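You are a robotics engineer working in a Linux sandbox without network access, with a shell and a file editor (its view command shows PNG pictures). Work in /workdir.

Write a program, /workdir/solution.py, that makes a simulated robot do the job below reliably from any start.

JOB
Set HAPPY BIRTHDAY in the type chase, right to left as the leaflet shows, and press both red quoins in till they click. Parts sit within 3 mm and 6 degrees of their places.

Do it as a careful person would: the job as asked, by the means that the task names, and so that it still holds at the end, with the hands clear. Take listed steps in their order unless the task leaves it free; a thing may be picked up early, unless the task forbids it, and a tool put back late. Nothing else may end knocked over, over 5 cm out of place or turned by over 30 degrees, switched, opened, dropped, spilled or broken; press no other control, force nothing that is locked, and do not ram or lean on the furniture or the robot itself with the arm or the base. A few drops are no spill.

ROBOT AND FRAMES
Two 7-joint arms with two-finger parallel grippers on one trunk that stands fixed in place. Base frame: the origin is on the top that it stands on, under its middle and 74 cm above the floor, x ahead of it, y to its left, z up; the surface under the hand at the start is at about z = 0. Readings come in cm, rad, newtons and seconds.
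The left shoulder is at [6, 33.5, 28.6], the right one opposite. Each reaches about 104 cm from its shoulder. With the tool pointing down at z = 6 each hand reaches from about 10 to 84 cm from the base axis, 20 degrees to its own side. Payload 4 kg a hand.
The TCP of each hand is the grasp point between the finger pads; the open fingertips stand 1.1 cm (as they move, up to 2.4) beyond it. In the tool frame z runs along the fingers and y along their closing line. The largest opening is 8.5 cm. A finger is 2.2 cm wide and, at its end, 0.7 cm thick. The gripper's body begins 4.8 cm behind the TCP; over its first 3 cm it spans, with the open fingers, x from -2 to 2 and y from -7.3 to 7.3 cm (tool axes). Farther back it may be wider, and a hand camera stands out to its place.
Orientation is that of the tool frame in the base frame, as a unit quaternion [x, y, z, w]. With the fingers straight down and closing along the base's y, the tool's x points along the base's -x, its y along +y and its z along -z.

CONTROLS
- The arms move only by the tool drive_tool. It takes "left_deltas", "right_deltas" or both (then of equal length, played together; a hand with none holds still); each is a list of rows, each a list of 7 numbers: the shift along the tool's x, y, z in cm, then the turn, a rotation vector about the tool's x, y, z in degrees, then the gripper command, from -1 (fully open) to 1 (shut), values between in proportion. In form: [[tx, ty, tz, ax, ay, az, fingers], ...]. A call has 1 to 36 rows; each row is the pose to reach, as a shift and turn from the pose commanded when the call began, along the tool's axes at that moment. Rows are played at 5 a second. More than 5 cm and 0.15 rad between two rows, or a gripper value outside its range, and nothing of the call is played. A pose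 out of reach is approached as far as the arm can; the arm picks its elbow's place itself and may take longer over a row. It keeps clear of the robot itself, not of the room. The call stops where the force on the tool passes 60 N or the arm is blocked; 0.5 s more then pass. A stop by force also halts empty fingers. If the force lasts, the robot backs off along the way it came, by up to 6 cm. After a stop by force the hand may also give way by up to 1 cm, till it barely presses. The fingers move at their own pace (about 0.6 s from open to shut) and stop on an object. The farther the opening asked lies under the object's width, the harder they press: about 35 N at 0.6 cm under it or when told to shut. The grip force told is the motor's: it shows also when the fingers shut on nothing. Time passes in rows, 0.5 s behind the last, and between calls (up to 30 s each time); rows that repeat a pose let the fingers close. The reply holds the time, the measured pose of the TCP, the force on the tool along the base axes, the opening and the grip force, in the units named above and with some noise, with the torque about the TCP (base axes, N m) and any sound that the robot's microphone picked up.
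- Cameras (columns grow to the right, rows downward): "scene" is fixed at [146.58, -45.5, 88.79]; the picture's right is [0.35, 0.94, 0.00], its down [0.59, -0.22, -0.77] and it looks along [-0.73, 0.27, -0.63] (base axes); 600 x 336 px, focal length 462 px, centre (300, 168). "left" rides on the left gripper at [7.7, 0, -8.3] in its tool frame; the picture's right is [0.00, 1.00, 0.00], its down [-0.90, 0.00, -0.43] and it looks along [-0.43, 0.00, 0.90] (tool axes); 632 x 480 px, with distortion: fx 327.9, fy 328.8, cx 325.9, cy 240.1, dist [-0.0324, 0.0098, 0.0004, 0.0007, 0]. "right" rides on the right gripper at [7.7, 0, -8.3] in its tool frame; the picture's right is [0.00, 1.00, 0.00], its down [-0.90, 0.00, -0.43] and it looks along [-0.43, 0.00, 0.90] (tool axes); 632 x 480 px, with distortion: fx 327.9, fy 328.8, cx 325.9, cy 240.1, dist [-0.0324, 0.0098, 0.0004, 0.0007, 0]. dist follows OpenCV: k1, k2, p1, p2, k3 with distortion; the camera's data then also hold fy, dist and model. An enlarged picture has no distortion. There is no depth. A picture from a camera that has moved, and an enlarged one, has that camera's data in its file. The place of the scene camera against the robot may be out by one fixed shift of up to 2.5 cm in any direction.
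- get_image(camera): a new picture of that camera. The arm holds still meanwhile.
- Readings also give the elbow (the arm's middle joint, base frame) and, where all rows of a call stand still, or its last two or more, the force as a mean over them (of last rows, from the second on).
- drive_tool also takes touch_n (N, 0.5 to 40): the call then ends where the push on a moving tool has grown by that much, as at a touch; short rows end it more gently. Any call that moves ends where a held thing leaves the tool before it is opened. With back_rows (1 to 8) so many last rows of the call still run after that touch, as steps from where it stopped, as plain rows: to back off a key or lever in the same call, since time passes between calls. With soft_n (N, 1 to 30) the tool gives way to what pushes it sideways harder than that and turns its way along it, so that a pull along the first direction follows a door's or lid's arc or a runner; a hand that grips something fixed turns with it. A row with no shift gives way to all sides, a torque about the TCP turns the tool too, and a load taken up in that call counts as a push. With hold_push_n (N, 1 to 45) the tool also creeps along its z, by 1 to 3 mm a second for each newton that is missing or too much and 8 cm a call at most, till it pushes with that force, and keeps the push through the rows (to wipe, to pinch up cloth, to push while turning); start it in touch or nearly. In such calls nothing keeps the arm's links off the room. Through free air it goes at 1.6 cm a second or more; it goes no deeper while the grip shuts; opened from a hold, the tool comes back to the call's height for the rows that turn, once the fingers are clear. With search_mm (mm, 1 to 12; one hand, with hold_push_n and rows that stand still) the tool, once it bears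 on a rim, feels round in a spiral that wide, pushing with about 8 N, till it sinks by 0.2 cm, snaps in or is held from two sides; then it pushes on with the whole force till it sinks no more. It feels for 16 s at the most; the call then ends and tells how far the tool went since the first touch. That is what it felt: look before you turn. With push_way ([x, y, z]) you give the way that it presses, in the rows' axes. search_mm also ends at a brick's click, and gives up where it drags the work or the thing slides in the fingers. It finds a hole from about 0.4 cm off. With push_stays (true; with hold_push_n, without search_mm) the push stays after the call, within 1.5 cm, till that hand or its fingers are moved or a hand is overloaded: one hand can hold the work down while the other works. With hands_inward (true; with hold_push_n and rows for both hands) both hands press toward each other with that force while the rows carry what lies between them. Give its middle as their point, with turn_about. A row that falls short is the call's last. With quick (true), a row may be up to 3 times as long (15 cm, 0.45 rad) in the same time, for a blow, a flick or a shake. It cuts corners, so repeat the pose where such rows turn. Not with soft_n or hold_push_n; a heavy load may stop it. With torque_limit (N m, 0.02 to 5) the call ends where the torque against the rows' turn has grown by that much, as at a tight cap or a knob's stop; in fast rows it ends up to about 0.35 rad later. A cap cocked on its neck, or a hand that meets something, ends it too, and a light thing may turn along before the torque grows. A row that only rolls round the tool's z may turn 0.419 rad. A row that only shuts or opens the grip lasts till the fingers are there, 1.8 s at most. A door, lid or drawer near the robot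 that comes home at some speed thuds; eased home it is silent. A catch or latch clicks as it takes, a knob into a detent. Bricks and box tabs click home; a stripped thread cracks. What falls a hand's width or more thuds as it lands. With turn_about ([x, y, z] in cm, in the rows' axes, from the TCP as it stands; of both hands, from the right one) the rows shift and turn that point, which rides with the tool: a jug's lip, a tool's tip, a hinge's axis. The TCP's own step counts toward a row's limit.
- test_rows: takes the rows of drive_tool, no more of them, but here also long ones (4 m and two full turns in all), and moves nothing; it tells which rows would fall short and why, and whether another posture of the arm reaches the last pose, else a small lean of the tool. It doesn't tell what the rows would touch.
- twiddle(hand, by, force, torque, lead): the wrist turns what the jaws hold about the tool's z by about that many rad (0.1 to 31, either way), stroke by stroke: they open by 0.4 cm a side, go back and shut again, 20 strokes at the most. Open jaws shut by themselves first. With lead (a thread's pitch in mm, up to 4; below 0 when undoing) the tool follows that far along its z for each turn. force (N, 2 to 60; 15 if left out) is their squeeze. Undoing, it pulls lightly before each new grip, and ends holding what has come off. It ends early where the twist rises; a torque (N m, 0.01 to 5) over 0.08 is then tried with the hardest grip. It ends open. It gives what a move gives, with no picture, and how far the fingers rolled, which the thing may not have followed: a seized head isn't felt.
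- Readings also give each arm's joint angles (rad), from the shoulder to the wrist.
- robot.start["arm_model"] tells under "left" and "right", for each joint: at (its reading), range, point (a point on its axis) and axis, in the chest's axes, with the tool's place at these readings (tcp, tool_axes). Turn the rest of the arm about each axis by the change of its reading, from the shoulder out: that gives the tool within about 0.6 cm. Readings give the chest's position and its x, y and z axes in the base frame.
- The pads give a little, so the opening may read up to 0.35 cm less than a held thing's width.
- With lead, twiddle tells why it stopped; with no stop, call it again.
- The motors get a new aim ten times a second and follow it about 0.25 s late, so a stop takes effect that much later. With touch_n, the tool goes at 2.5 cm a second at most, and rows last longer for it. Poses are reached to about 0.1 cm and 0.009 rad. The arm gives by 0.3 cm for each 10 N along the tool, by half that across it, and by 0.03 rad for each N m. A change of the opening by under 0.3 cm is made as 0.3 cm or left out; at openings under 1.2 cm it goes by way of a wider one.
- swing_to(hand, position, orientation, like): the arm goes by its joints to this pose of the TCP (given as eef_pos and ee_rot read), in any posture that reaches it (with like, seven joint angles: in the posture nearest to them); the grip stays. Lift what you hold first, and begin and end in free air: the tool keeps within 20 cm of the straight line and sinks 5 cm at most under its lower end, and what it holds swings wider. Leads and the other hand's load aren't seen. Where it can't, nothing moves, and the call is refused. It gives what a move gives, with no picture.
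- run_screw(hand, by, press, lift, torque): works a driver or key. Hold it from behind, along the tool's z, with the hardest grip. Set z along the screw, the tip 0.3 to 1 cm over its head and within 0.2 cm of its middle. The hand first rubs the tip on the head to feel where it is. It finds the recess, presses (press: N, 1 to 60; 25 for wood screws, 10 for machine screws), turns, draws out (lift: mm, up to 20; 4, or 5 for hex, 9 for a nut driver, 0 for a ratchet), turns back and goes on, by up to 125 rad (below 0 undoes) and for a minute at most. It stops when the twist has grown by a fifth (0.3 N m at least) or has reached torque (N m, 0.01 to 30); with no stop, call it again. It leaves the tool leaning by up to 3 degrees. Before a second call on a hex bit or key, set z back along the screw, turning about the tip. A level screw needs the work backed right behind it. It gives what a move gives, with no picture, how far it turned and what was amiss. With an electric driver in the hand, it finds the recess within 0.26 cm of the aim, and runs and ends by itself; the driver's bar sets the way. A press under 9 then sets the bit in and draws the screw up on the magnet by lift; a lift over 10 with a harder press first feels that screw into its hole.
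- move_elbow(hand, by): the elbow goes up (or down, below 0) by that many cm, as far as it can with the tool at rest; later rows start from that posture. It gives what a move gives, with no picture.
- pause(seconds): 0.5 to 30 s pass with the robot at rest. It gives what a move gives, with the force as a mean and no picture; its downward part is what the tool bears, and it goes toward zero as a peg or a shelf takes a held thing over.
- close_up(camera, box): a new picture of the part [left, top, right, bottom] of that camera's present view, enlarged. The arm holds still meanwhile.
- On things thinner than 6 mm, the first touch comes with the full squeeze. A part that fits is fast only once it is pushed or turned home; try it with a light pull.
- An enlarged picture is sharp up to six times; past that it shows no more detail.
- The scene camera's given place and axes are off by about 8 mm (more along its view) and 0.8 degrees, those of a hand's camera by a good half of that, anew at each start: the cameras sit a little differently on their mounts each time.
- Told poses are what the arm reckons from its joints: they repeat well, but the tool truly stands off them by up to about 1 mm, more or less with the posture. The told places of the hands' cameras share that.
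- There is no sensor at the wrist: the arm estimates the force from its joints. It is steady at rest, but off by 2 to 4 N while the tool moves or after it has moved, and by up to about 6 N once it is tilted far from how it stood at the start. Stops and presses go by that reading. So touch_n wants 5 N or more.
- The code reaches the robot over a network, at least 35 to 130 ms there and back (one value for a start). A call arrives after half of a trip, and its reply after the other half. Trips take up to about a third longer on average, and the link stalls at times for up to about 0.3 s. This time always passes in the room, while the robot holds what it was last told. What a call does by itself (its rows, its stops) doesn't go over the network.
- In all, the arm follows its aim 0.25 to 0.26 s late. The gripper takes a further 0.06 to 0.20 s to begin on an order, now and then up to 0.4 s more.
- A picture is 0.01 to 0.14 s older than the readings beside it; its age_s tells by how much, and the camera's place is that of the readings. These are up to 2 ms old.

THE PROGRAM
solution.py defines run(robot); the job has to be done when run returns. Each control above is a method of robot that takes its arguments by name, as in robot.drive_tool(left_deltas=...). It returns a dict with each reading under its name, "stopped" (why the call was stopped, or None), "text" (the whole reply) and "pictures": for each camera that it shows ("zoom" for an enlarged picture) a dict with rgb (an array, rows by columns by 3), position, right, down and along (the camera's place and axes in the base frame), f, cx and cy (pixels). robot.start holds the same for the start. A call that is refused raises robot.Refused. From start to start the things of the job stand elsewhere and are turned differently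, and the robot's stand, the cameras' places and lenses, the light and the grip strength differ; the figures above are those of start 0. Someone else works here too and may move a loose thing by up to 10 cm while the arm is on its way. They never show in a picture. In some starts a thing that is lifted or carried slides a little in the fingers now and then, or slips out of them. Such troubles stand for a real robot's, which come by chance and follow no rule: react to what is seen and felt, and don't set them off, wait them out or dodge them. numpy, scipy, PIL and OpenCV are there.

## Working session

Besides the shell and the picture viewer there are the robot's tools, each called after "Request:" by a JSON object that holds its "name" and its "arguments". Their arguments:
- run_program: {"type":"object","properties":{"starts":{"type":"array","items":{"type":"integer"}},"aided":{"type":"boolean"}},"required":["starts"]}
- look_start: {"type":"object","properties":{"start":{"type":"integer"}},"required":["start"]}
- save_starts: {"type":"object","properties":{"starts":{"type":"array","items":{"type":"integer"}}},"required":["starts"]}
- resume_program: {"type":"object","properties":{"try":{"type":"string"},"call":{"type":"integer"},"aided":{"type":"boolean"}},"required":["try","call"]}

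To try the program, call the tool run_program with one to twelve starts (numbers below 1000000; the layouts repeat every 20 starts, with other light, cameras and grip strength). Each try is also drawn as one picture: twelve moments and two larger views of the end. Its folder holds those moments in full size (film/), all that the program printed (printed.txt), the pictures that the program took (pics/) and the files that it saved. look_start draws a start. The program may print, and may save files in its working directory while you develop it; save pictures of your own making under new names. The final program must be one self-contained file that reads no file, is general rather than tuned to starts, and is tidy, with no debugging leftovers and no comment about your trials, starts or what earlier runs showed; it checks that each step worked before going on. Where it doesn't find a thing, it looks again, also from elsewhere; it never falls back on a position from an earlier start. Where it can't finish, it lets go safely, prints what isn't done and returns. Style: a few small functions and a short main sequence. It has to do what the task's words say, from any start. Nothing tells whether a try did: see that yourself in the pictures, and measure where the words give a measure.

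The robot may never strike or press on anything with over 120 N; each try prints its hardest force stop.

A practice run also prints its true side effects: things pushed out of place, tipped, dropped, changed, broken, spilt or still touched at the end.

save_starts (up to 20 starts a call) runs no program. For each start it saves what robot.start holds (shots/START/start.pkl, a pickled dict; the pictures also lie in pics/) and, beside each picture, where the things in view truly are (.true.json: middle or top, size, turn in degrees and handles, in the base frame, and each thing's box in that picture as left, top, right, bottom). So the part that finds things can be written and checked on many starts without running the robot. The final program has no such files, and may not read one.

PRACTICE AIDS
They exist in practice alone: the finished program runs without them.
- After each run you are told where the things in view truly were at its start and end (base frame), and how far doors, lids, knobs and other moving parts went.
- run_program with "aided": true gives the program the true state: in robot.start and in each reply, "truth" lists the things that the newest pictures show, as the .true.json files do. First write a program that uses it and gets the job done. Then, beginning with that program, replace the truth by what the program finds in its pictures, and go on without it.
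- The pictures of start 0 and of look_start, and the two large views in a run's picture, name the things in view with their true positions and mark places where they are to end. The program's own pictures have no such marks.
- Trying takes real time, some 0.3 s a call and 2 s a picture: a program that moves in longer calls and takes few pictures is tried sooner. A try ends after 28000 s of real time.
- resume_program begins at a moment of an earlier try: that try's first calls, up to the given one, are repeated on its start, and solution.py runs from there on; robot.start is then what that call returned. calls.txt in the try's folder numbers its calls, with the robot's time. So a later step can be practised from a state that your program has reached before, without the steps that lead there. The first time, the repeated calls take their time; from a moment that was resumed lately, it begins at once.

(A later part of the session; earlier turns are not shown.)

```bash
cd /workdir && cat src/d_arm.py src/e_move.py
```

```text
# ---------------------------------------------------------------- the arms

WIDE_OPEN, EMPTY_GAP, FINGERTIP = 8.52, 0.6, 2.4
LINK_BALLS, LINK_BULGES = 10, np.repeat([2.5, 1.0], 5)
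CAMERA_AT, CAMERA_AIM = np.array([7.7, 0, -8.3]), np.array([-0.26, 0, 0.966])
HALF_TURN = Rot.from_rotvec([0, 0, np.pi])


def tool_turn(yaw, lean=0.0):
    """Fingers down and the camera looking along yaw; lean tips the fingers toward the camera's side."""
    return Rot.from_euler("ZY", [yaw, np.pi + lean])


def yaw_of(turn):
    x, y, _ = turn.apply([0, 1, 0])
    return np.arctan2(-x, y)


class Arm:
    """One arm with its readings, the pose last commanded, and its camera."""

    def __init__(self, robot, side):
        self.robot, self.side = robot, side
        model = robot.start["arm_model"][side]
        points, axes = np.array([*model["point"], model["tcp"]]), np.array(model["axis"])
        links = np.diff(points[1::2], axis=0)
        self.lengths = np.linalg.norm(links, axis=1)
        self.shoulder = robot.start["chest position"] + np.r_[points[0, :2], points[1, 2]]
        self.signs = np.ones(7)
        self.signs[::2] = np.sign([axes[0, 2], *(axes[2::2] * links).sum(1)])
        self.limits = np.array(model["range"]) + [0.1, -0.1]
        self.limits[3, 0] = 0.35
        self.mount, self.sideways, self.parked = np.zeros(6), 0.0, False
        self.opening, self.load, self.clicked = WIDE_OPEN, None, False
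        self.note(robot.start)
        self.aim, self.turn = self.position, self.measured_turn

    def note(self, reply):
        self.position, self.force, self.joints, self.gap = (
            np.array(reply[f"{self.side}_{key}"]) for key in ("eef_pos", "contact_force", "joint angles", "finger_gap"))
        self.measured_turn = Rot.from_quat(reply[f"{self.side}_ee_rot"])
        sounds = [line for line in reply["text"].splitlines() if "heard" in line]
        self.clicked |= any("snap" in line or "click" in line for line in sounds)

    def check(self, reply, touch=None):
        if self.load and (self.gap < self.opening + 0.08 or "left the tool" in reply["text"]):
            self.load = None
            raise Trouble("the part slipped out of the fingers")
        if "leant on" in reply["text"] or reply["stopped"] and not touch:
            raise Trouble(f"the {self.side} arm met something")

    def rows(self, position, turn, step):
        shift, twist = self.turn.inv().apply(position - self.aim), (self.turn.inv() * turn).as_rotvec()
        count = int(np.clip(max(np.linalg.norm(shift) / step, np.linalg.norm(twist) / 0.1) + 1, 1, 36))
        last, fingers = np.r_[shift, np.degrees(twist)], 1 - 2 * self.opening / WIDE_OPEN
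        return {f"{self.side}_deltas": [[*(last * (row + 1) / count).tolist(), fingers] for row in range(count)]}

    def drive(self, position, turn=None, step=2.0, touch=None):
        """Go in a straight line; true if a touch of that many newtons ended it."""
        turn = self.turn if turn is None else turn
        reply = self.robot.drive_tool(**self.rows(position, turn, step), **({"touch_n": touch} if touch else {}))
        self.note(reply)
        way = position - self.aim
        done = np.clip((self.position - self.aim) @ way / (way @ way + 1e-9), 0, 1) if reply["stopped"] else 1
        self.aim, self.turn = self.aim + done * way, turn
        self.check(reply, touch)
        return bool(reply["stopped"])

    def can_drive(self, position, turn):
        return "fall short" not in self.robot.test_rows(**self.rows(position, turn, 2.0))["text"]

    def open_to(self, opening):
        self.load = None
        if abs(opening - self.opening) > 0.05:
            self.opening = float(opening)
            self.drive(self.aim)

    def swing(self, joints):
        """Go by the joints to a posture; false if the robot refuses."""
        points, turns = self.skeleton(joints)
        try:
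            reply = self.robot.swing_to(hand=self.side, position=points[-1, 0].tolist(),
                                        orientation=turns[0].as_quat().tolist(), like=joints.tolist())
        except self.robot.Refused:
            return False
        self.note(reply)
        self.parked = False
        self.aim, self.turn = (self.position, self.measured_turn) if reply["stopped"] else (points[-1, 0], turns[0])
        self.check(reply)
        return True

    def look(self):
        return View(self.robot.get_image(camera=self.side)["pictures"][self.side], self.mount)

    def close_up(self, view, spot):
        size = np.array(view.colours.shape[1::-1])
        half = size / 2 * max(view.scale(spot) / 30, 1 / 6)
        middle = np.clip(view.pixels(spot, HEIGHT / 2), half, size - half)
        reply = self.robot.close_up(camera=self.side, box=np.r_[middle - half, middle + half].clip(0).tolist())
        return View(reply["pictures"]["zoom"], self.mount, view.white)

    def skeleton(self, joints):
        """Shoulder, elbow, wrist and TCP, and the tool's turn, for one or more postures."""
        angles = np.atleast_2d(joints) * self.signs
        upper = Rot.from_euler("ZY", angles[:, :2])
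        fore = upper * Rot.from_euler("ZY", angles[:, 2:4])
        hand = fore * Rot.from_euler("ZYZ", angles[:, 4:])
        links = [link.apply(UP * length) for link, length in zip((upper, fore, hand), self.lengths)]
        return self.shoulder + np.cumsum([0 * links[0], *links], 0), hand * HALF_TURN

    def posture(self, position, turn):
        """The joint angles that reach a pose with the elbow upright, clear of any wall beside it; or None."""
        upper, fore, hand = self.lengths
        x, y, z = position - turn.apply(UP * hand) - self.shoulder
        bend = np.arccos(np.clip((x * x + y * y + z * z - upper ** 2 - fore ** 2) / (2 * upper * fore), -1, 1))
        heading = np.arctan2(y, x)
        pitch = np.arctan2(np.hypot(x, y), z) - np.arctan2(fore * np.sin(bend), upper + fore * np.cos(bend))
        wrist = (Rot.from_euler("ZY", [heading, pitch + bend]).inv() * turn * HALF_TURN).as_euler("ZYZ")
        if abs(wrist[0]) > np.pi / 2:
            wrist = wrist * [1, -1, 1] + [np.pi, 0, np.pi]
        joints = wrap(np.r_[heading, pitch, 0, bend, wrist] * self.signs)
        fits = (joints > self.limits[:, 0]).all() and (joints < self.limits[:, 1]).all()
        return joints if fits and abs(heading) < 1.75 else None

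    def balls(self, joints, opening, loaded=False):
        """Centres and radii of balls that fill the hand and the arm in one or more postures."""
        finger = itertools.product(np.linspace(-0.8, 0.8, 5), (-1, 1), (2.0, 1.5, 1.0, 0.4, -0.3, -1.0))
        hand = [(x, side * (opening / 2 + 0.35), z, 0.38) for x, side, z in finger]
        hand += [(0, side * (opening / 2 + y), z, 1.6) for side in (-1, 1) for y, z in ((0.9, -2.8), (1.9, -5.5))]
        hand += [(8, y, -9.3, 2.2) for y in (-3.2, 0, 3.2)] + [(0, 0, z, 4.8) for z in range(-10, -31, -5)]
        hand = np.array(hand + [(0, 0, 2.1, 1.5)] * loaded)
        points, turns = self.skeleton(joints)
        centres = points[-1][:, None] + hand[:, :3] @ turns.as_matrix().transpose(0, 2, 1)
        shares = np.linspace(0.2, 1, LINK_BALLS // 2)
        links = [a + (b - a) * along for a, b in zip(points, points[1:3]) for along in shares]
        return np.concatenate([centres, np.stack(links, 1)], 1), np.r_[hand[:, 3], [5.5] * LINK_BALLS]


# ---------------------------------------------------------------- what is known of the table

ROOM_FOR_THE_ARMS = [(-8, -41), (70, 41)]


def box(pose, z, half, tilt=0.0):
    return np.r_[pose[:2], z], Rot.from_euler("ZX", [pose[2], tilt]).as_matrix(), np.array(half)


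def box_distance(points, centre, axes, half):
    past = np.abs((points - centre) @ axes) - half
    return np.linalg.norm(past.clip(0), axis=-1) + past.max(-1).clip(None, 0)


class Scene:
    """The arms, the things on the table and how far the job has got."""

    def __init__(self, robot):
        self.arms = [Arm(robot, "right"), Arm(robot, "left")]
        self.chase = self.leaflet = self.table = None
        self.parts, self.tried, self.visited = [], [], []
        self.lines = [[] for _ in LINES]
        self.doubts_quoins = False

    def along(self):
        """The direction of the slots, toward the arrows."""
        return at_height(spin(self.chase[2])[:, 0], 0.0)

    def in_line(self, index, x, dy=0.0):
        return np.r_[to_world(self.chase, np.array([x, LINES[index].y + dy])), self.chase[2]]

    def set_parts(self):
        return [Part(name, self.in_line(index, x), SLOT_FLOOR)
                for index, line in enumerate(LINES) for name, x in zip(line.names, self.lines[index])]

    def ends(self):
        """How far along the chase the free part of each slot reaches."""
        return [xs[-1] - WIDTHS[line.names[len(xs) - 1]] / 2 if xs else line.length / 2
                for line, xs in zip(LINES, self.lines)]

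    def next_part(self):
        """The line that is being set, the name of its next part, and where along the chase that is to stand."""
        index = next(index for index, line in enumerate(LINES) if len(self.lines[index]) < len(line.names))
        name = LINES[index].names[len(self.lines[index])]
        return index, name, self.ends()[index] - WIDTHS[name] / 2

    def visits(self, spot):
        return sum(apart(spot, earlier) < 2.5 for earlier in self.visited)

    def at(self, spot):
        """The known parts that may be the thing seen at a spot."""
        return [part for part in self.parts if apart(part.pose, spot) < (1.8 if part.name else 3.0)]

    def inside(self, points):
        """How far points lie within the table's edges, which at least take in the room that the arms stand in."""
        known = np.concatenate([MAP[self.table], ROOM_FOR_THE_ARMS])
        return np.minimum(points[..., :2] - known.min(0), known.max(0) - points[..., :2]).min(-1)

    def room(self, centres, radii):
        """How far balls keep from the leaflet and from the table's edges, where walls may stand."""
        if self.leaflet is None:
            return (centres[..., 2] - radii)[:, :-LINK_BALLS].min() - LEAFLET_TOP
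        run = LEAFLET_TOP * np.tan(LEAFLET_LEAN)
        middle = to_world(self.leaflet, np.array([0, run / 2 - LEAFLET_HALF[1] + 1]))
        board = box(np.r_[middle, self.leaflet[2]], LEAFLET_TOP / 2 - 0.5,
                    (LEAFLET_HALF[0] + 1.5, 2.0, np.hypot(run, LEAFLET_TOP) / 2), -LEAFLET_LEAN)
        from_board = box_distance(centres, *board)
        from_board[..., -LINK_BALLS:] -= LINK_BULGES
        return (np.minimum(self.inside(centres), from_board) - radii).min()

    def clearance(self, centres, radii, but=None):
        """How far balls keep from the table's top, the chase and the parts, leaving out one part."""
        boxes = [box(self.chase, 0, (*CHASE_HALF, CHASE_TOP))]
        boxes += [box(part.pose, part.base, (*part.half, HEIGHT + RELIEF)) for part in self.parts + self.set_parts()
                  if part is not but and apart(part.pose, centres[0, 0]) < 25]
        return (np.min([box_distance(centres, *thing) for thing in boxes] + [centres[..., 2]], 0) - radii).min()


# ---------------------------------------------------------------- getting about

def rise(arm):
    if arm.aim[2] < 9:
        arm.drive(np.r_[arm.aim[:2], 9.2])


def raised(joints, by, aside=0.0):
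    """The posture with the shoulder pitched back and turned aside."""
    return joints + [aside, -by, 0, 0, 0, by if abs(joints[4]) < 0.3 and joints[5] + by < 1.95 else 0, 0]


def way_is_free(scene, arm, postures):
    path = np.concatenate([np.linspace(a, b, 16) for a, b in zip(postures, postures[1:])])
    centres, radii = arm.balls(path, arm.gap, bool(arm.load))
    lowest = (centres[..., 2] - radii).min(1)
    room = min(0.5, scene.room(centres[:1], radii) - 0.1, scene.room(centres[-1:], radii) - 0.1)
    return lowest.min() > min(3.7, lowest[0] - 0.1, lowest[-1] - 0.1) and scene.room(centres, radii) > room


def swing_round(scene, arm, goal):
    """Swing to a posture by the lowest way that is free; false if there is none."""
    start = arm.joints
    ways = [[]] + [[raised((start + goal) / 2, by, aside)] for by in (0.04, 0.1, 0.2) for aside in (0, -0.25, 0.25)]
    ways += [[raised(start, by), raised(goal, by)] for by in (0.06, 0.12, 0.2, 0.3, 0.42, 0.55)]
    for way in ways:
        if way_is_free(scene, arm, [start, *way, goal]):
            return all(arm.swing(joints) for joints in [*way, goal])
    return False


def park(scene, arm):
    side = np.sign(arm.shoulder[1])
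    aside = arm.posture(np.array([38, 28 * side, 44]), tool_turn(0.4 * side))
    if not arm.parked and not swing_round(scene, arm, aside):
        raise Trouble(f"the {arm.side} arm found no way out of the work")
    arm.parked = True


def travel(scene, arm, goal):
    """Make this the working arm and swing it to a posture; false if there is no way."""
    for other in scene.arms:
        if other is not arm:
            park(scene, other)
    scene.arm = arm
    return swing_round(scene, arm, goal)


def effort(scene, arm, joints, spot):
    """What it costs to bring an arm to a posture at a spot."""
    across = max(0, -spot[1] * np.sign(arm.shoulder[1]) - 15)
    return np.abs(joints - arm.joints).max() / 3 + (arm is not scene.arm) + apart(spot, arm.shoulder) / 40 + across / 8


def aim_camera(scene, spot, distance, arms=None, yaws=np.radians(range(0, 360, 30)), leans=(0.26, 0, 0.6, -0.3, 0.9)):
    """Bring a hand's camera to look at a spot of the table, the first leans preferred; false if none gets there."""
    choices = []
    for arm, yaw, (rank, lean) in itertools.product(arms or scene.arms, yaws, enumerate(leans)):
        turn = tool_turn(yaw, lean)
        joints = arm.posture(at_height(spot[:2], 1.0) - turn.apply(CAMERA_AT + distance * CAMERA_AIM), turn)
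        if joints is not None:
            balls = arm.balls(joints, WIDE_OPEN)
            if min(scene.clearance(*balls), scene.room(*balls)) > 2:
                choices.append((effort(scene, arm, joints, spot) + rank * 0.6, arm, joints))
    choices.sort(key=lambda choice: choice[0])
    if not any(travel(scene, arm, joints) for _, arm, joints in choices[:20]):
        return False
    scene.arm.open_to(WIDE_OPEN)
    return True


# ---------------------------------------------------------------- looking

FAIR_READING, SURE_READING = 0.2, 0.1


def survey(scene):
    """Find the chase, the table and the leaflet with both hands, from above anything that may stand there."""
    views = []
    for arm in scene.arms:
        views.append(View(arm.robot.start["pictures"][arm.side], arm.mount))
        arm.drive(np.r_[arm.aim[:2], max(arm.aim[2], LEAFLET_TOP + 7)])
    for count, (x, y, lean) in enumerate(((33, 20, 0.5), (55, 20, 0.0), (46, 14, 0.25), (46, 28, 0.25))):
        for arm in scene.arms:
            side = np.sign(arm.shoulder[1])
            joints = arm.posture(np.array([x, y * side, LEAFLET_TOP + 7]), tool_turn(0.1 * side, lean))
            if joints is not None and swing_round(scene, arm, joints):
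                views.append(arm.look())
        scene.chase = find_chase(views) if count else None
        if scene.chase is not None:
            table = map_layers(views, 0.0)[0]
            pieces, _ = ndimage.label(ndimage.binary_opening(table, iterations=2))
            scene.table = pieces == np.bincount(pieces[pieces > 0]).argmax()
            scene.leaflet = find_leaflet(table, scene.chase)
            for view in views:
                scene.parts += [Part(None, np.r_[spot, 0]) for spot in loose_spots(scene, view) if not scene.at(spot)]
            return
    raise Trouble("the chase wasn't found")


def calibrate(scene, arm):
    """Find how the camera sits on its mount, from views of the chase from either end."""
    views = []
    for distance in (18, 22):
        for way, ahead in itertools.product(scene.chase[2] + np.array([0, np.pi]), (-5, 4)):
            spot = to_world(np.r_[scene.chase[:2], way], np.array([ahead, 0]))
            if aim_camera(scene, spot, distance, [arm], way + np.array([0, -0.3, 0.3]), (0, 0.3)):
                views.append(arm.look())
        values = fit_chase(views, scene.chase, scene.ends(), arm.mount) if len(views) > 2 else None
        if values is not None:
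            scene.chase, arm.mount = values[:3], values[3:]
            return
    raise Trouble("the chase's edges weren't seen")


def measure_chase(scene, view):
    """Correct the chase's pose by a view of it; false if its edges don't show."""
    pose = fit_chase([view], scene.chase, scene.ends())
    if pose is not None:
        scene.chase = pose
    return pose is not None


def seen_in_slot(view, part):
    """The pose in which the view shows a part that should stand in a slot; None if it isn't there."""
    if part.name == QUOIN:
        return part.pose if is_red(view, part.pose, SLOT_FLOOR + HEIGHT) else None
    seen = fit_block(view, part.name, part.pose, SLOT_FLOOR, top_only=True)
    return seen.pose if seen.misfit < 0.4 and apart(seen.pose, part.pose) < 0.4 else None


def on_table(scene, spot):
    return scene.inside(spot) > 2.5 and outside(to_local(scene.leaflet, spot[:2]), LEAFLET_HALF) > -1


def loose_spots(scene, view):
    return [spot for spot in warm_spots(view)
            if on_table(scene, spot) and outside(to_local(scene.chase, spot), CHASE_HALF) > -0.5]


def read_spot(arm, view, spot, close_ups):
    """Read the thing at a spot from an enlarged picture, taking one if none shows it yet."""
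    close_up = next((picture for picture in close_ups if picture.shows(spot, HEIGHT / 2, margin=3.5)), None)
    if close_up is None:
        close_up = arm.close_up(view, spot)
        close_ups.append(close_up)
    part = read_block(close_up, spot)
    return part if part.misfit < FAIR_READING else Part(None, np.r_[spot, 0])


def is_sure(part):
    return part.name is not None and part.misfit < SURE_READING


def observe(scene, view, focus, far=False):
    """Update the list of loose parts, reading those near the focus and, with far, all that aren't read for sure."""
    close_ups, fresh = [], []
    scene.parts = [part for part in scene.parts if not shows_bare_table(view, part)]
    for spot in sorted(loose_spots(scene, view), key=lambda spot: apart(spot, focus)):
        if any(apart(spot, part.pose) < 1.5 for part in fresh):
            continue
        known = scene.at(spot)
        named = next((part for part in known if part.name), None)
        wanted = apart(spot, focus) < 6 or far and not any(map(is_sure, known))
        seen = read_spot(scene.arm, view, spot, close_ups) if wanted else Part(None, np.r_[spot, 0])
        if named and named.name == seen.name in SYMMETRIC:
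            seen.pose[2] += np.pi * (abs(wrap(seen.pose[2] - named.pose[2])) > QUARTER)
        elif seen.name == QUOIN and scene.doubts_quoins:
            seen.name = None
        if seen.name or not named:
            scene.parts = [part for part in scene.parts if part not in known]
            fresh.append(seen)
    scene.parts += fresh
    return fresh


def covers(thing, part):
    return outside(to_local(part.pose, thing.pose[:2]), part.half) < 0.2


def check_lines(scene, view, spot):
    """The parts that are set, and those of them that a view of a spot on the chase should show but doesn't."""
    on_chase = outside(to_local(scene.chase, spot[:2]), CHASE_HALF) < 0 and measure_chase(scene, view)
    parts = scene.set_parts()
    near = [part for part in parts if on_chase and apart(part.pose, spot) < 9]
    return parts, [part for part in near if seen_in_slot(view, part) is None]


def note_strays(scene, view, spot, known):
    """List the things about a spot that are none of the known parts, in place of what was unread there."""
    strays = [stray for stray in unknown_things(view, scene.chase, spot, known) if on_table(scene, stray.pose)]
    for stray in strays:
        scene.parts = [part for part in scene.parts if part.name or apart(part.pose, stray.pose) > 2.5]
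    scene.parts += strays
    return strays


def look_down(scene, spot):
    """Look down on a spot and read what stands about it; a thing that lies there and can't be read, or None.

    The letter set last no longer counts as set if it doesn't show in its place and nothing lies on it.
    """
    scene.visited.append(spot)
    if not aim_camera(scene, spot, 26):
        return None
    view = scene.arm.look()
    scene.parts = [part for part in scene.parts if is_sure(part) or apart(part.pose, spot) > 3]
    observe(scene, view, spot, far=True)
    in_chase, unseen = check_lines(scene, view, spot)
    known = [part for part in in_chase + scene.parts if part.name and part not in unseen]
    strays = note_strays(scene, view, spot, known)
    for last in set(unseen) & set(in_chase[-1:]):
        if last.name != QUOIN and (scene.visits(last.pose) > 5 or not any(covers(stray, last) for stray in strays)):
            scene.lines[scene.next_part()[0]].pop()
    return next((stray for stray in strays if apart(stray.pose, spot) < 3), None)
```

```bash
cd /workdir && cat src/f_job.py
```

```text
# ---------------------------------------------------------------- taking parts

# twist: the tool's yaw against the block's; shift: along the fingers' width; play: what the opening has to spare.
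Grasp = namedtuple("Grasp", "arm twist lean shift play direct")
HOVER, TIGHT_ROOM, FARTHEST_ACROSS = 4.8 * UP, -1.0, 17.0


def tool_pose(grasp, pose, base):
    """Where the tool is when it has this grasp on a block that stands at a pose."""
    yaw, slant = pose[2] + grasp.twist, abs(np.sin(grasp.lean))
    turn = tool_turn(yaw, grasp.lean)
    pinch = at_height(to_world(np.r_[pose[:2], yaw], np.array([grasp.shift, 0])), base + 1.8 + 0.1 * slant)
    return pinch - turn.apply(UP * (1.75 - 0.55 * slant)), turn


def span(grasp, part):
    return 2 * np.abs([np.sin(grasp.twist), np.cos(grasp.twist)]) @ part.half


def hover_posture(grasp, pose, base):
    """The posture above a grasp, if both it and the grasp are in reach."""
    position, turn = tool_pose(grasp, pose, base)
    if position[1] * np.sign(grasp.arm.shoulder[1]) < -FARTHEST_ACROSS:
        return None
    low, high = (grasp.arm.posture(at, turn) for at in (position, position + HOVER))
    return None if low is None or high is None or np.abs(high - low).max() > 0.6 else high


def is_clear(scene, grasp, part, gap=0.15, room=0.15):
    """Whether the hand, open and shut, keeps this gap from the other things and this room from the leaflet."""
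    joints = grasp.arm.posture(*tool_pose(grasp, part.pose, part.base))
    hands = (grasp.arm.balls(joints, span(grasp, part) + play) for play in (grasp.play, -0.2))
    return joints is not None and all(
        scene.clearance(*hand, but=part) > gap and scene.room(*hand) > room for hand in hands)


def setting_grasps(scene):
    """Upright grasps that reach the next part's place, with the fingers clear of the side that meets the line."""
    index, name, x = scene.next_part()
    back = 1.25 - WIDTHS[name] / 2
    grasps = [Grasp(arm, twist, 0.0, -back * np.cos(twist), play, True)
              for arm, twist, play in itertools.product(scene.arms, (0, np.pi), (1.1, 0.6))]
    return [grasp for grasp in grasps if hover_posture(grasp, scene.in_line(index, x), SLOT_FLOOR) is not None]


def fetching_grasps(scene):
    """Any grasps that will do to carry a part to a better place."""
    twists, leans = np.radians(range(0, 360, 15)), np.radians([0, 15, 30, 42, 52, 60, -15, -32, -40, -47])
    holds = (0, 1.2), (0, 0.6), (0.6, 0.6), (-0.6, 0.6), (1.0, 0.6), (-1.0, 0.6)
    return [Grasp(arm, twist, lean, shift, play, False)
            for arm, twist, lean, (shift, play) in itertools.product(scene.arms, twists, leans, holds)]


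def ranked(scene, grasps, parts, room=0.15):
    """The pairs of grasp and part that are in reach and clear of other things, best first."""
    choices = []
    for grasp, part in itertools.product(grasps, parts):
        joints = hover_posture(grasp, part.pose, part.base)
        if joints is not None:
            awkward = 3 * abs(np.sin(2 * grasp.twist)) + abs(grasp.lean) + (grasp.play < 1) + 1.5 * part.base
            awkward += 0 if grasp.direct else 2 * grasp.shift ** 2
            choices.append((effort(scene, grasp.arm, joints, part.pose) + awkward, grasp, part))
    choices.sort(key=lambda choice: choice[0])
    yield from ((grasp, part) for _, grasp, part in choices if is_clear(scene, grasp, part, room=room))


def hover_over(scene, wished, parts):
    """Go above a wished grasp on one of the parts, else above any other; that grasp and the part."""
    others = fetching_grasps(scene)
    for grasps, room in ((wished, 0.15), (others, 0.15), (others, TIGHT_ROOM)):
        for grasp, part in itertools.islice(ranked(scene, grasps, parts, room), 40):
            position, turn = tool_pose(grasp, part.pose, part.base)
            trial = np.r_[position, np.cos(2 * yaw_of(turn)), np.sin(2 * yaw_of(turn))]
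            fresh = sum(np.linalg.norm(trial - earlier) < 0.6 for earlier in scene.tried) < 2
            if fresh and travel(scene, grasp.arm, hover_posture(grasp, part.pose, part.base)):
                scene.tried.append(trial)
                grasp.arm.open_to(span(grasp, part) + 2.2)
                return grasp, part
    for part in parts:
        part.name = None
    raise Trouble("no way was found to take the part")


def can_take(scene, grasp, part):
    arm = grasp.arm
    position, turn = tool_pose(grasp, part.pose, part.base)
    near = apart(position, arm.aim) < 3 and (turn * arm.turn.inv()).magnitude() < 0.3
    return near and is_clear(scene, grasp, part, 0.08, TIGHT_ROOM - 0.3) and arm.can_drive(position, turn)


def take(scene, grasp, part):
    """Go down from above a part, grip it and lift it; gently if it may be caught in the chase."""
    arm, opening = grasp.arm, span(grasp, part) + grasp.play
    position, turn = tool_pose(grasp, part.pose, part.base)
    arm.open_to(opening)
    arm.drive(position + 2 * UP, turn)
    if arm.drive(position, step=0.4, touch=7) and arm.position[2] > position[2] + 0.35:
        raise Trouble("the fingers met something on the way down")
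    arm.open_to(0)
    empty = arm.gap < EMPTY_GAP
    arm.open_to(max(arm.gap - 0.2, 0))
    askew = grasp.direct and abs(arm.gap - DEPTH) > 0.07
    if empty or askew or part.base > 0 and arm.drive(arm.position + 1.5 * UP, step=0.25, touch=30):
        arm.open_to(opening)
        raise Trouble("the part couldn't be gripped and lifted")
    arm.load = grasp, part
    scene.parts = [other for other in scene.parts if other is not part]
    arm.drive(position + HOVER)


def are_free(scene, spots, margin):
    """Which spots keep a margin from the chase and from the loose parts."""
    gaps = [outside(to_local(scene.chase, spots), CHASE_HALF)] + [apart(spots, part.pose) - 1.5 for part in scene.parts]
    return np.min(gaps, 0) > margin


def free_spots(scene):
    """Places of the table with room all round that haven't been tried yet, handiest first."""
    spots = MAP[::5, ::5][ndimage.distance_transform_edt(scene.table)[::5, ::5] * MAP_STEP > 4.5]
    spots = spots[are_free(scene, spots, 4.5) & (scene.visits(spots) == 0)]
    handy = np.abs(apart(spots, scene.arm.shoulder) - 50) < 17
    return spots[np.argsort(apart(spots, scene.arm.position) + 0.5 * apart(spots, scene.chase) + 100 * ~handy)]


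def suits(scene, part):
    """Whether a part can go straight into the chase from where it stands or, if unread, be rolled any way."""
    needs = [setting_grasps(scene)] if part.name else [rolling_grasps(scene, part, twist) for twist in SIDES]
    return all(any(ranked(scene, grasps, [part])) for grasps in needs)


def carry_to_free_spot(scene):
    """Carry the held part above a free spot, if possible one that suits what comes next; the part as it will stand."""
    arm, spots = scene.arm, free_spots(scene)[:120]
    grasp, part = arm.load
    twists = (0, -0.4, 0.4, -0.9, 0.9, -1.6, 1.6, -2.4, 2.4)
    for choosy, spot, twist in itertools.product((True, False), spots, twists):
        moved = replace(part, pose=np.r_[spot, yaw_of(arm.turn) - grasp.twist + twist], base=0.0, misfit=1.0)
        joints = hover_posture(grasp, moved.pose, 0.0)
        fits = joints is not None and (not choosy or suits(scene, moved)) and is_clear(scene, grasp, moved)
        if fits and travel(scene, arm, joints):
            scene.visited.append(spot)
            return moved
    raise Trouble("no place was found to put the part down")


def put_down(scene):
    """Put the held part on the table. One that was on its way into the chase has to be read again."""
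    arm, (grasp, _) = scene.arm, scene.arm.load
    part = carry_to_free_spot(scene)
    position, _ = tool_pose(grasp, part.pose, 0.0)
    arm.drive(position + 3 * UP)
    touched = arm.drive(position - (0.1 if part.name else 1.0) * UP, step=0.4, touch=6)
    if touched and arm.position[2] > position[2] + 1.8:
        raise Trouble("something stood where the part was to be put down")
    arm.open_to(arm.gap + 1.4)
    scene.parts.append(replace(part, name=None) if grasp.direct else part)
    arm.drive(position + HOVER)


# ---------------------------------------------------------------- putting right what lies astray

SIDES = np.arange(4) * QUARTER


def side_views(scene, stray):
    """Slanting views of as many sides of a thing as can be seen, by the twist toward each side."""
    views = {}
    for twist in SIDES:
        way = stray.pose[2] + twist
        slants = (way + np.pi, -0.45), (way, 1.0)
        if any(aim_camera(scene, stray.pose, 22, yaws=[yaw], leans=[lean]) for yaw, lean in slants):
            views[twist] = scene.arm.look()
    return views


def inked_side(views, stray):
    """The twist toward the side with the letter: the darkest one, or one that wasn't seen if the others are bare."""
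    return min(SIDES, key=lambda twist: darkest_on_side(views[twist], stray, twist) if twist in views else 0.4)


def rolling_grasps(scene, stray, twist):
    """Leaning grasps on a lying block that bring one side up when they lean a quarter turn the other way."""
    shift = np.abs([np.cos(twist), np.sin(twist)]) @ stray.half - 0.45
    return [Grasp(arm, twist + back, np.radians(lean), shift * np.cos(back), 1.2, False)
            for arm, (back, lean) in itertools.product(scene.arms, ((0, 60), (np.pi, -30)))]


def take_stray(scene, stray, rolling=()):
    """Take a thing as low down as the fingers get; by a rolling grasp, its top comes up as it is put down."""
    bases = (0.8, 2.15) if stray.base else (-0.7, -0.4, -0.25, 0.8)
    if any(covers(stray, part) for part in scene.set_parts()):
        bases = bases[1:]
    grasp, part = hover_over(scene, rolling, [replace(stray, base=base) for base in bases])
    take(scene, grasp, part)
    if grasp in rolling:
        grasp.arm.load = grasp._replace(lean=grasp.lean - np.sign(grasp.lean) * QUARTER), part


def fish_out(scene, stray):
    """Take a thing that lies flat in a slot by its ends, with the fingers' corners; if need be, draw it clear first."""
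    x, y = to_local(scene.chase, stray.pose[:2])
    index, room = int(y < 0), stray.half[0] + 1.5
    lacking = np.clip(x, room - LINES[index].length / 2, scene.ends()[index] - room) - x
    grasps = [Grasp(arm, twist, lean, 0.0, 0.9, False)
              for arm, twist, lean in itertools.product(scene.arms, SIDES[1::2], (0.7, -0.7))]
    grasp, _ = hover_over(scene, grasps, [replace(stray, half=np.zeros(2)) if lacking else stray])
    if lacking:
        grasp.arm.open_to(0)
        grasp.arm.drive(tool_pose(grasp, stray.pose, SLOT_FLOOR)[0], step=0.25, touch=6)
        grasp.arm.drive(grasp.arm.aim - 0.15 * UP)
        grasp.arm.drive(grasp.arm.aim + scene.along() * (lacking + np.sign(lacking)), step=0.2, touch=15)
        rise(grasp.arm)
    else:
        take(scene, grasp, replace(stray, base=SLOT_FLOOR))


def recover_quoin(scene, stray, views):
    """List a quoin as ready if it stands on its foot, else take it to be rolled."""
    turn = quoin_attitude(views, stray.pose)
    x, y, z = turn.apply(UP)
    if z > 0.5:
        scene.parts.append(Part(QUOIN, np.r_[stray.pose[:2], yaw_of(turn)], misfit=0.0))
    else:
        twist = QUARTER * round((np.arctan2(y, x) - stray.pose[2]) / QUARTER)
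        take_stray(scene, stray, rolling_grasps(scene, stray, twist))


def recover(scene, stray):
    """Roll a thing that lies astray toward its foot or, where it lies too close for that, take it out into the open.

    In a slot, grips across the slot and along it take turns.
    """
    scene.parts.remove(stray)
    views = side_views(scene, stray) if are_free(scene, stray.pose[:2], 3) else {}
    tries = sum(apart(stray.pose, earlier) < 4 for earlier in scene.tried)
    if tries % 2 and slot_distance(to_local(scene.chase, stray.pose[:2])) < 0:
        fish_out(scene, stray)
    elif len(views) < 2:
        take_stray(scene, stray)
    elif all(is_red(view, stray.pose, HEIGHT / 2) for view in views.values()):
        recover_quoin(scene, stray, views.values())
    else:
        take_stray(scene, stray, rolling_grasps(scene, stray, inked_side(views, stray)))


def seek(scene):
    """Look at the least known thing or part of the table. Pick up what lies on the chase or still can't be read."""
    regions = MAP[::40, ::40][scene.table[::40, ::40]]
    places = [(2.5, spot) for spot in regions if scene.inside(spot) > 8 and spot[0] > 10]
    places += [(-100 * part.base, part.pose) for part in scene.parts if not is_sure(part)]
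    costs = [cost + scene.visits(spot) + apart(spot, scene.arm.position) / 25 for cost, spot in places]
    _, spot = places[np.argmin(costs)]
    stray = look_down(scene, spot)
    if stray and (stray.base or scene.visits(stray.pose) > 1):
        recover(scene, stray)


# ---------------------------------------------------------------- setting parts

# Nudges along and across a slot, in the order in which they are tried.
SIDEWAYS = [(0, dy) for dy in (0, 0.1, -0.1, 0.2, -0.2, 0.05, -0.05, 0.3, -0.3)]
ALL_ROUND = sorted([(dx, dy) for dx in (0, -0.1, 0.1, -0.2, 0.2, -0.3, 0.3) for _, dy in SIDEWAYS[:5]],
                   key=np.linalg.norm)


def lower_into_slot(scene, grasp, index, x, nudges, above):
    """Feel the held part into the slot from some height above its seat, trying a little aside if it won't go."""
    arm, on_letter = grasp.arm, np.inf
    for dx, dy in nudges:
        if dx >= on_letter:
            continue
        seat, turn = tool_pose(grasp, scene.in_line(index, x + dx, arm.sideways + dy), SLOT_FLOOR)
        arm.drive(seat + above * UP, turn)
        arm.drive(seat - 0.5 * UP, step=0.25, touch=7)
        short = arm.position - seat
        if short[2] < 0.58:
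            arm.sideways += dy + spin(scene.chase[2])[:, 1] @ short[:2] / 2
            return x + dx
        if short[2] > 1.5:
            on_letter = dx
        arm.drive(seat + above * UP)
    raise Trouble("the part didn't go into the slot")


def set_letter(scene, grasp, index, x):
    """Lower the held letter behind the line and slide it toward the arrow until they meet."""
    arm = grasp.arm
    lower_into_slot(scene, grasp, index, x - 0.7, SIDEWAYS, 1.7)
    goal, _ = tool_pose(grasp, scene.in_line(index, x + 1.3), 0.0)
    arm.drive(arm.position + 0.15 * UP)
    arm.drive(arm.aim + scene.along() * (scene.along() @ (goal - arm.aim)), step=0.1, touch=6)
    return x


def set_quoin(scene, grasp, index):
    """Lower the held quoin into the middle of the gap that the letters leave."""
    return lower_into_slot(scene, grasp, index, (scene.ends()[index] - LINES[index].length / 2) / 2, ALL_ROUND, 2.7)


def press_quoin(scene, index):
    """Press on the line's quoin with shut fingers, harder and harder until it clicks."""
    arm = scene.arm
    for aside in (0.55, 0.85):
        if arm.clicked:
            return
        top = at_height(scene.in_line(index, aside - LINES[index].length / 2)[:2], SLOT_FLOOR + HEIGHT + FINGERTIP)
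        arm.open_to(0)
        arm.drive(top + UP)
        arm.drive(top - 0.6 * UP, step=0.25, touch=6)
        while not arm.clicked and np.linalg.norm(arm.force) < 50 and arm.aim[2] > top[2] - 4.5:
            arm.drive(arm.aim - 0.2 * UP)
        arm.drive(top + HOVER)
    if not arm.clicked:
        raise Trouble("the quoin didn't click")


def set_part(scene, grasp):
    """Carry the held part to the chase, set it, see that it stands there, and press it home if it is a quoin."""
    arm, (index, name, x) = grasp.arm, scene.next_part()
    joints = hover_posture(grasp, scene.in_line(index, x), SLOT_FLOOR)
    if joints is None or not travel(scene, arm, joints):
        raise Trouble("no way was found to the chase")
    if not measure_chase(scene, arm.look()):
        raise Trouble("the chase's edges weren't seen")
    arm.clicked = False
    x = set_quoin(scene, grasp, index) if name == QUOIN else set_letter(scene, grasp, index, x)
    arm.open_to(DEPTH + 1.0)
    arm.drive(arm.aim + HOVER)
    pose = seen_in_slot(arm.look(), Part(name, scene.in_line(index, x)))
    if pose is None:
        raise Trouble(f"the {name} isn't in its place")
    if name == QUOIN:
        press_quoin(scene, index)
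    scene.lines[index].append(to_local(scene.chase, pose[:2])[0])


def bring(scene, name):
    """Hover over a part with this name, measure it afresh and take it; set it if it could be taken upright."""
    grasp, expected = hover_over(scene, setting_grasps(scene), [part for part in scene.parts if part.name == name])
    fresh = observe(scene, grasp.arm.look(), expected.pose)
    expected.name = None
    part = next((part for part in fresh if part.name == name and can_take(scene, grasp, part)), None)
    if part:
        take(scene, grasp, part)
        if grasp.direct:
            set_part(scene, grasp)


# ---------------------------------------------------------------- the job

STEPS_FOR_A_PART = 80


def set_next_part(scene):
    """Work until the next part stands in its line. After a mishap, look where it happened and at the chase."""
    count = len(scene.set_parts())
    scene.tried, scene.visited, places, reason = [], [], [], "it wasn't found"
    for _ in range(STEPS_FOR_A_PART):
        _, name, _ = scene.next_part()
        try:
            if places:
                rise(scene.arm)
            if scene.arm.load:
                put_down(scene)
            elif places:
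                look_down(scene, places.pop(0))
            elif any(part.base for part in scene.parts) or all(part.name != name for part in scene.parts):
                seek(scene)
            else:
                bring(scene, name)
        except Trouble as trouble:
            places, reason = [scene.arm.position, scene.chase], trouble
            scene.doubts_quoins |= name == QUOIN
        if len(scene.set_parts()) > count:
            return
    raise Trouble(f"the {name} couldn't be set: {reason}")


def let_go(arm):
    """Lower the held part onto whatever is under it."""
    arm.drive(np.r_[arm.aim[:2], 2.0], step=0.4, touch=6)
    arm.open_to(arm.gap + 1.4)
    rise(arm)


def leave(scene):
    """Put down whatever is still held and move both arms out of the work."""
    with suppress(Trouble):
        rise(scene.arm)
        if scene.arm.load:
            put_down(scene)
    with suppress(Trouble):
        if scene.arm.load:
            let_go(scene.arm)
    for arm in scene.arms:
        with suppress(Trouble):
            park(scene, arm)


def run(robot):
    scene = Scene(robot)
    names = [name for line in LINES for name in line.names]
    try:
        survey(scene)
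        for arm in sorted(scene.arms, key=lambda arm: apart(arm.shoulder, scene.leaflet)):
            calibrate(scene, arm)
        for _ in names:
            set_next_part(scene)
    except (Trouble, robot.Refused) as trouble:
        print(f"Not done ({trouble}). Still to set:", *names[len(scene.set_parts()):])
    leave(scene)
```

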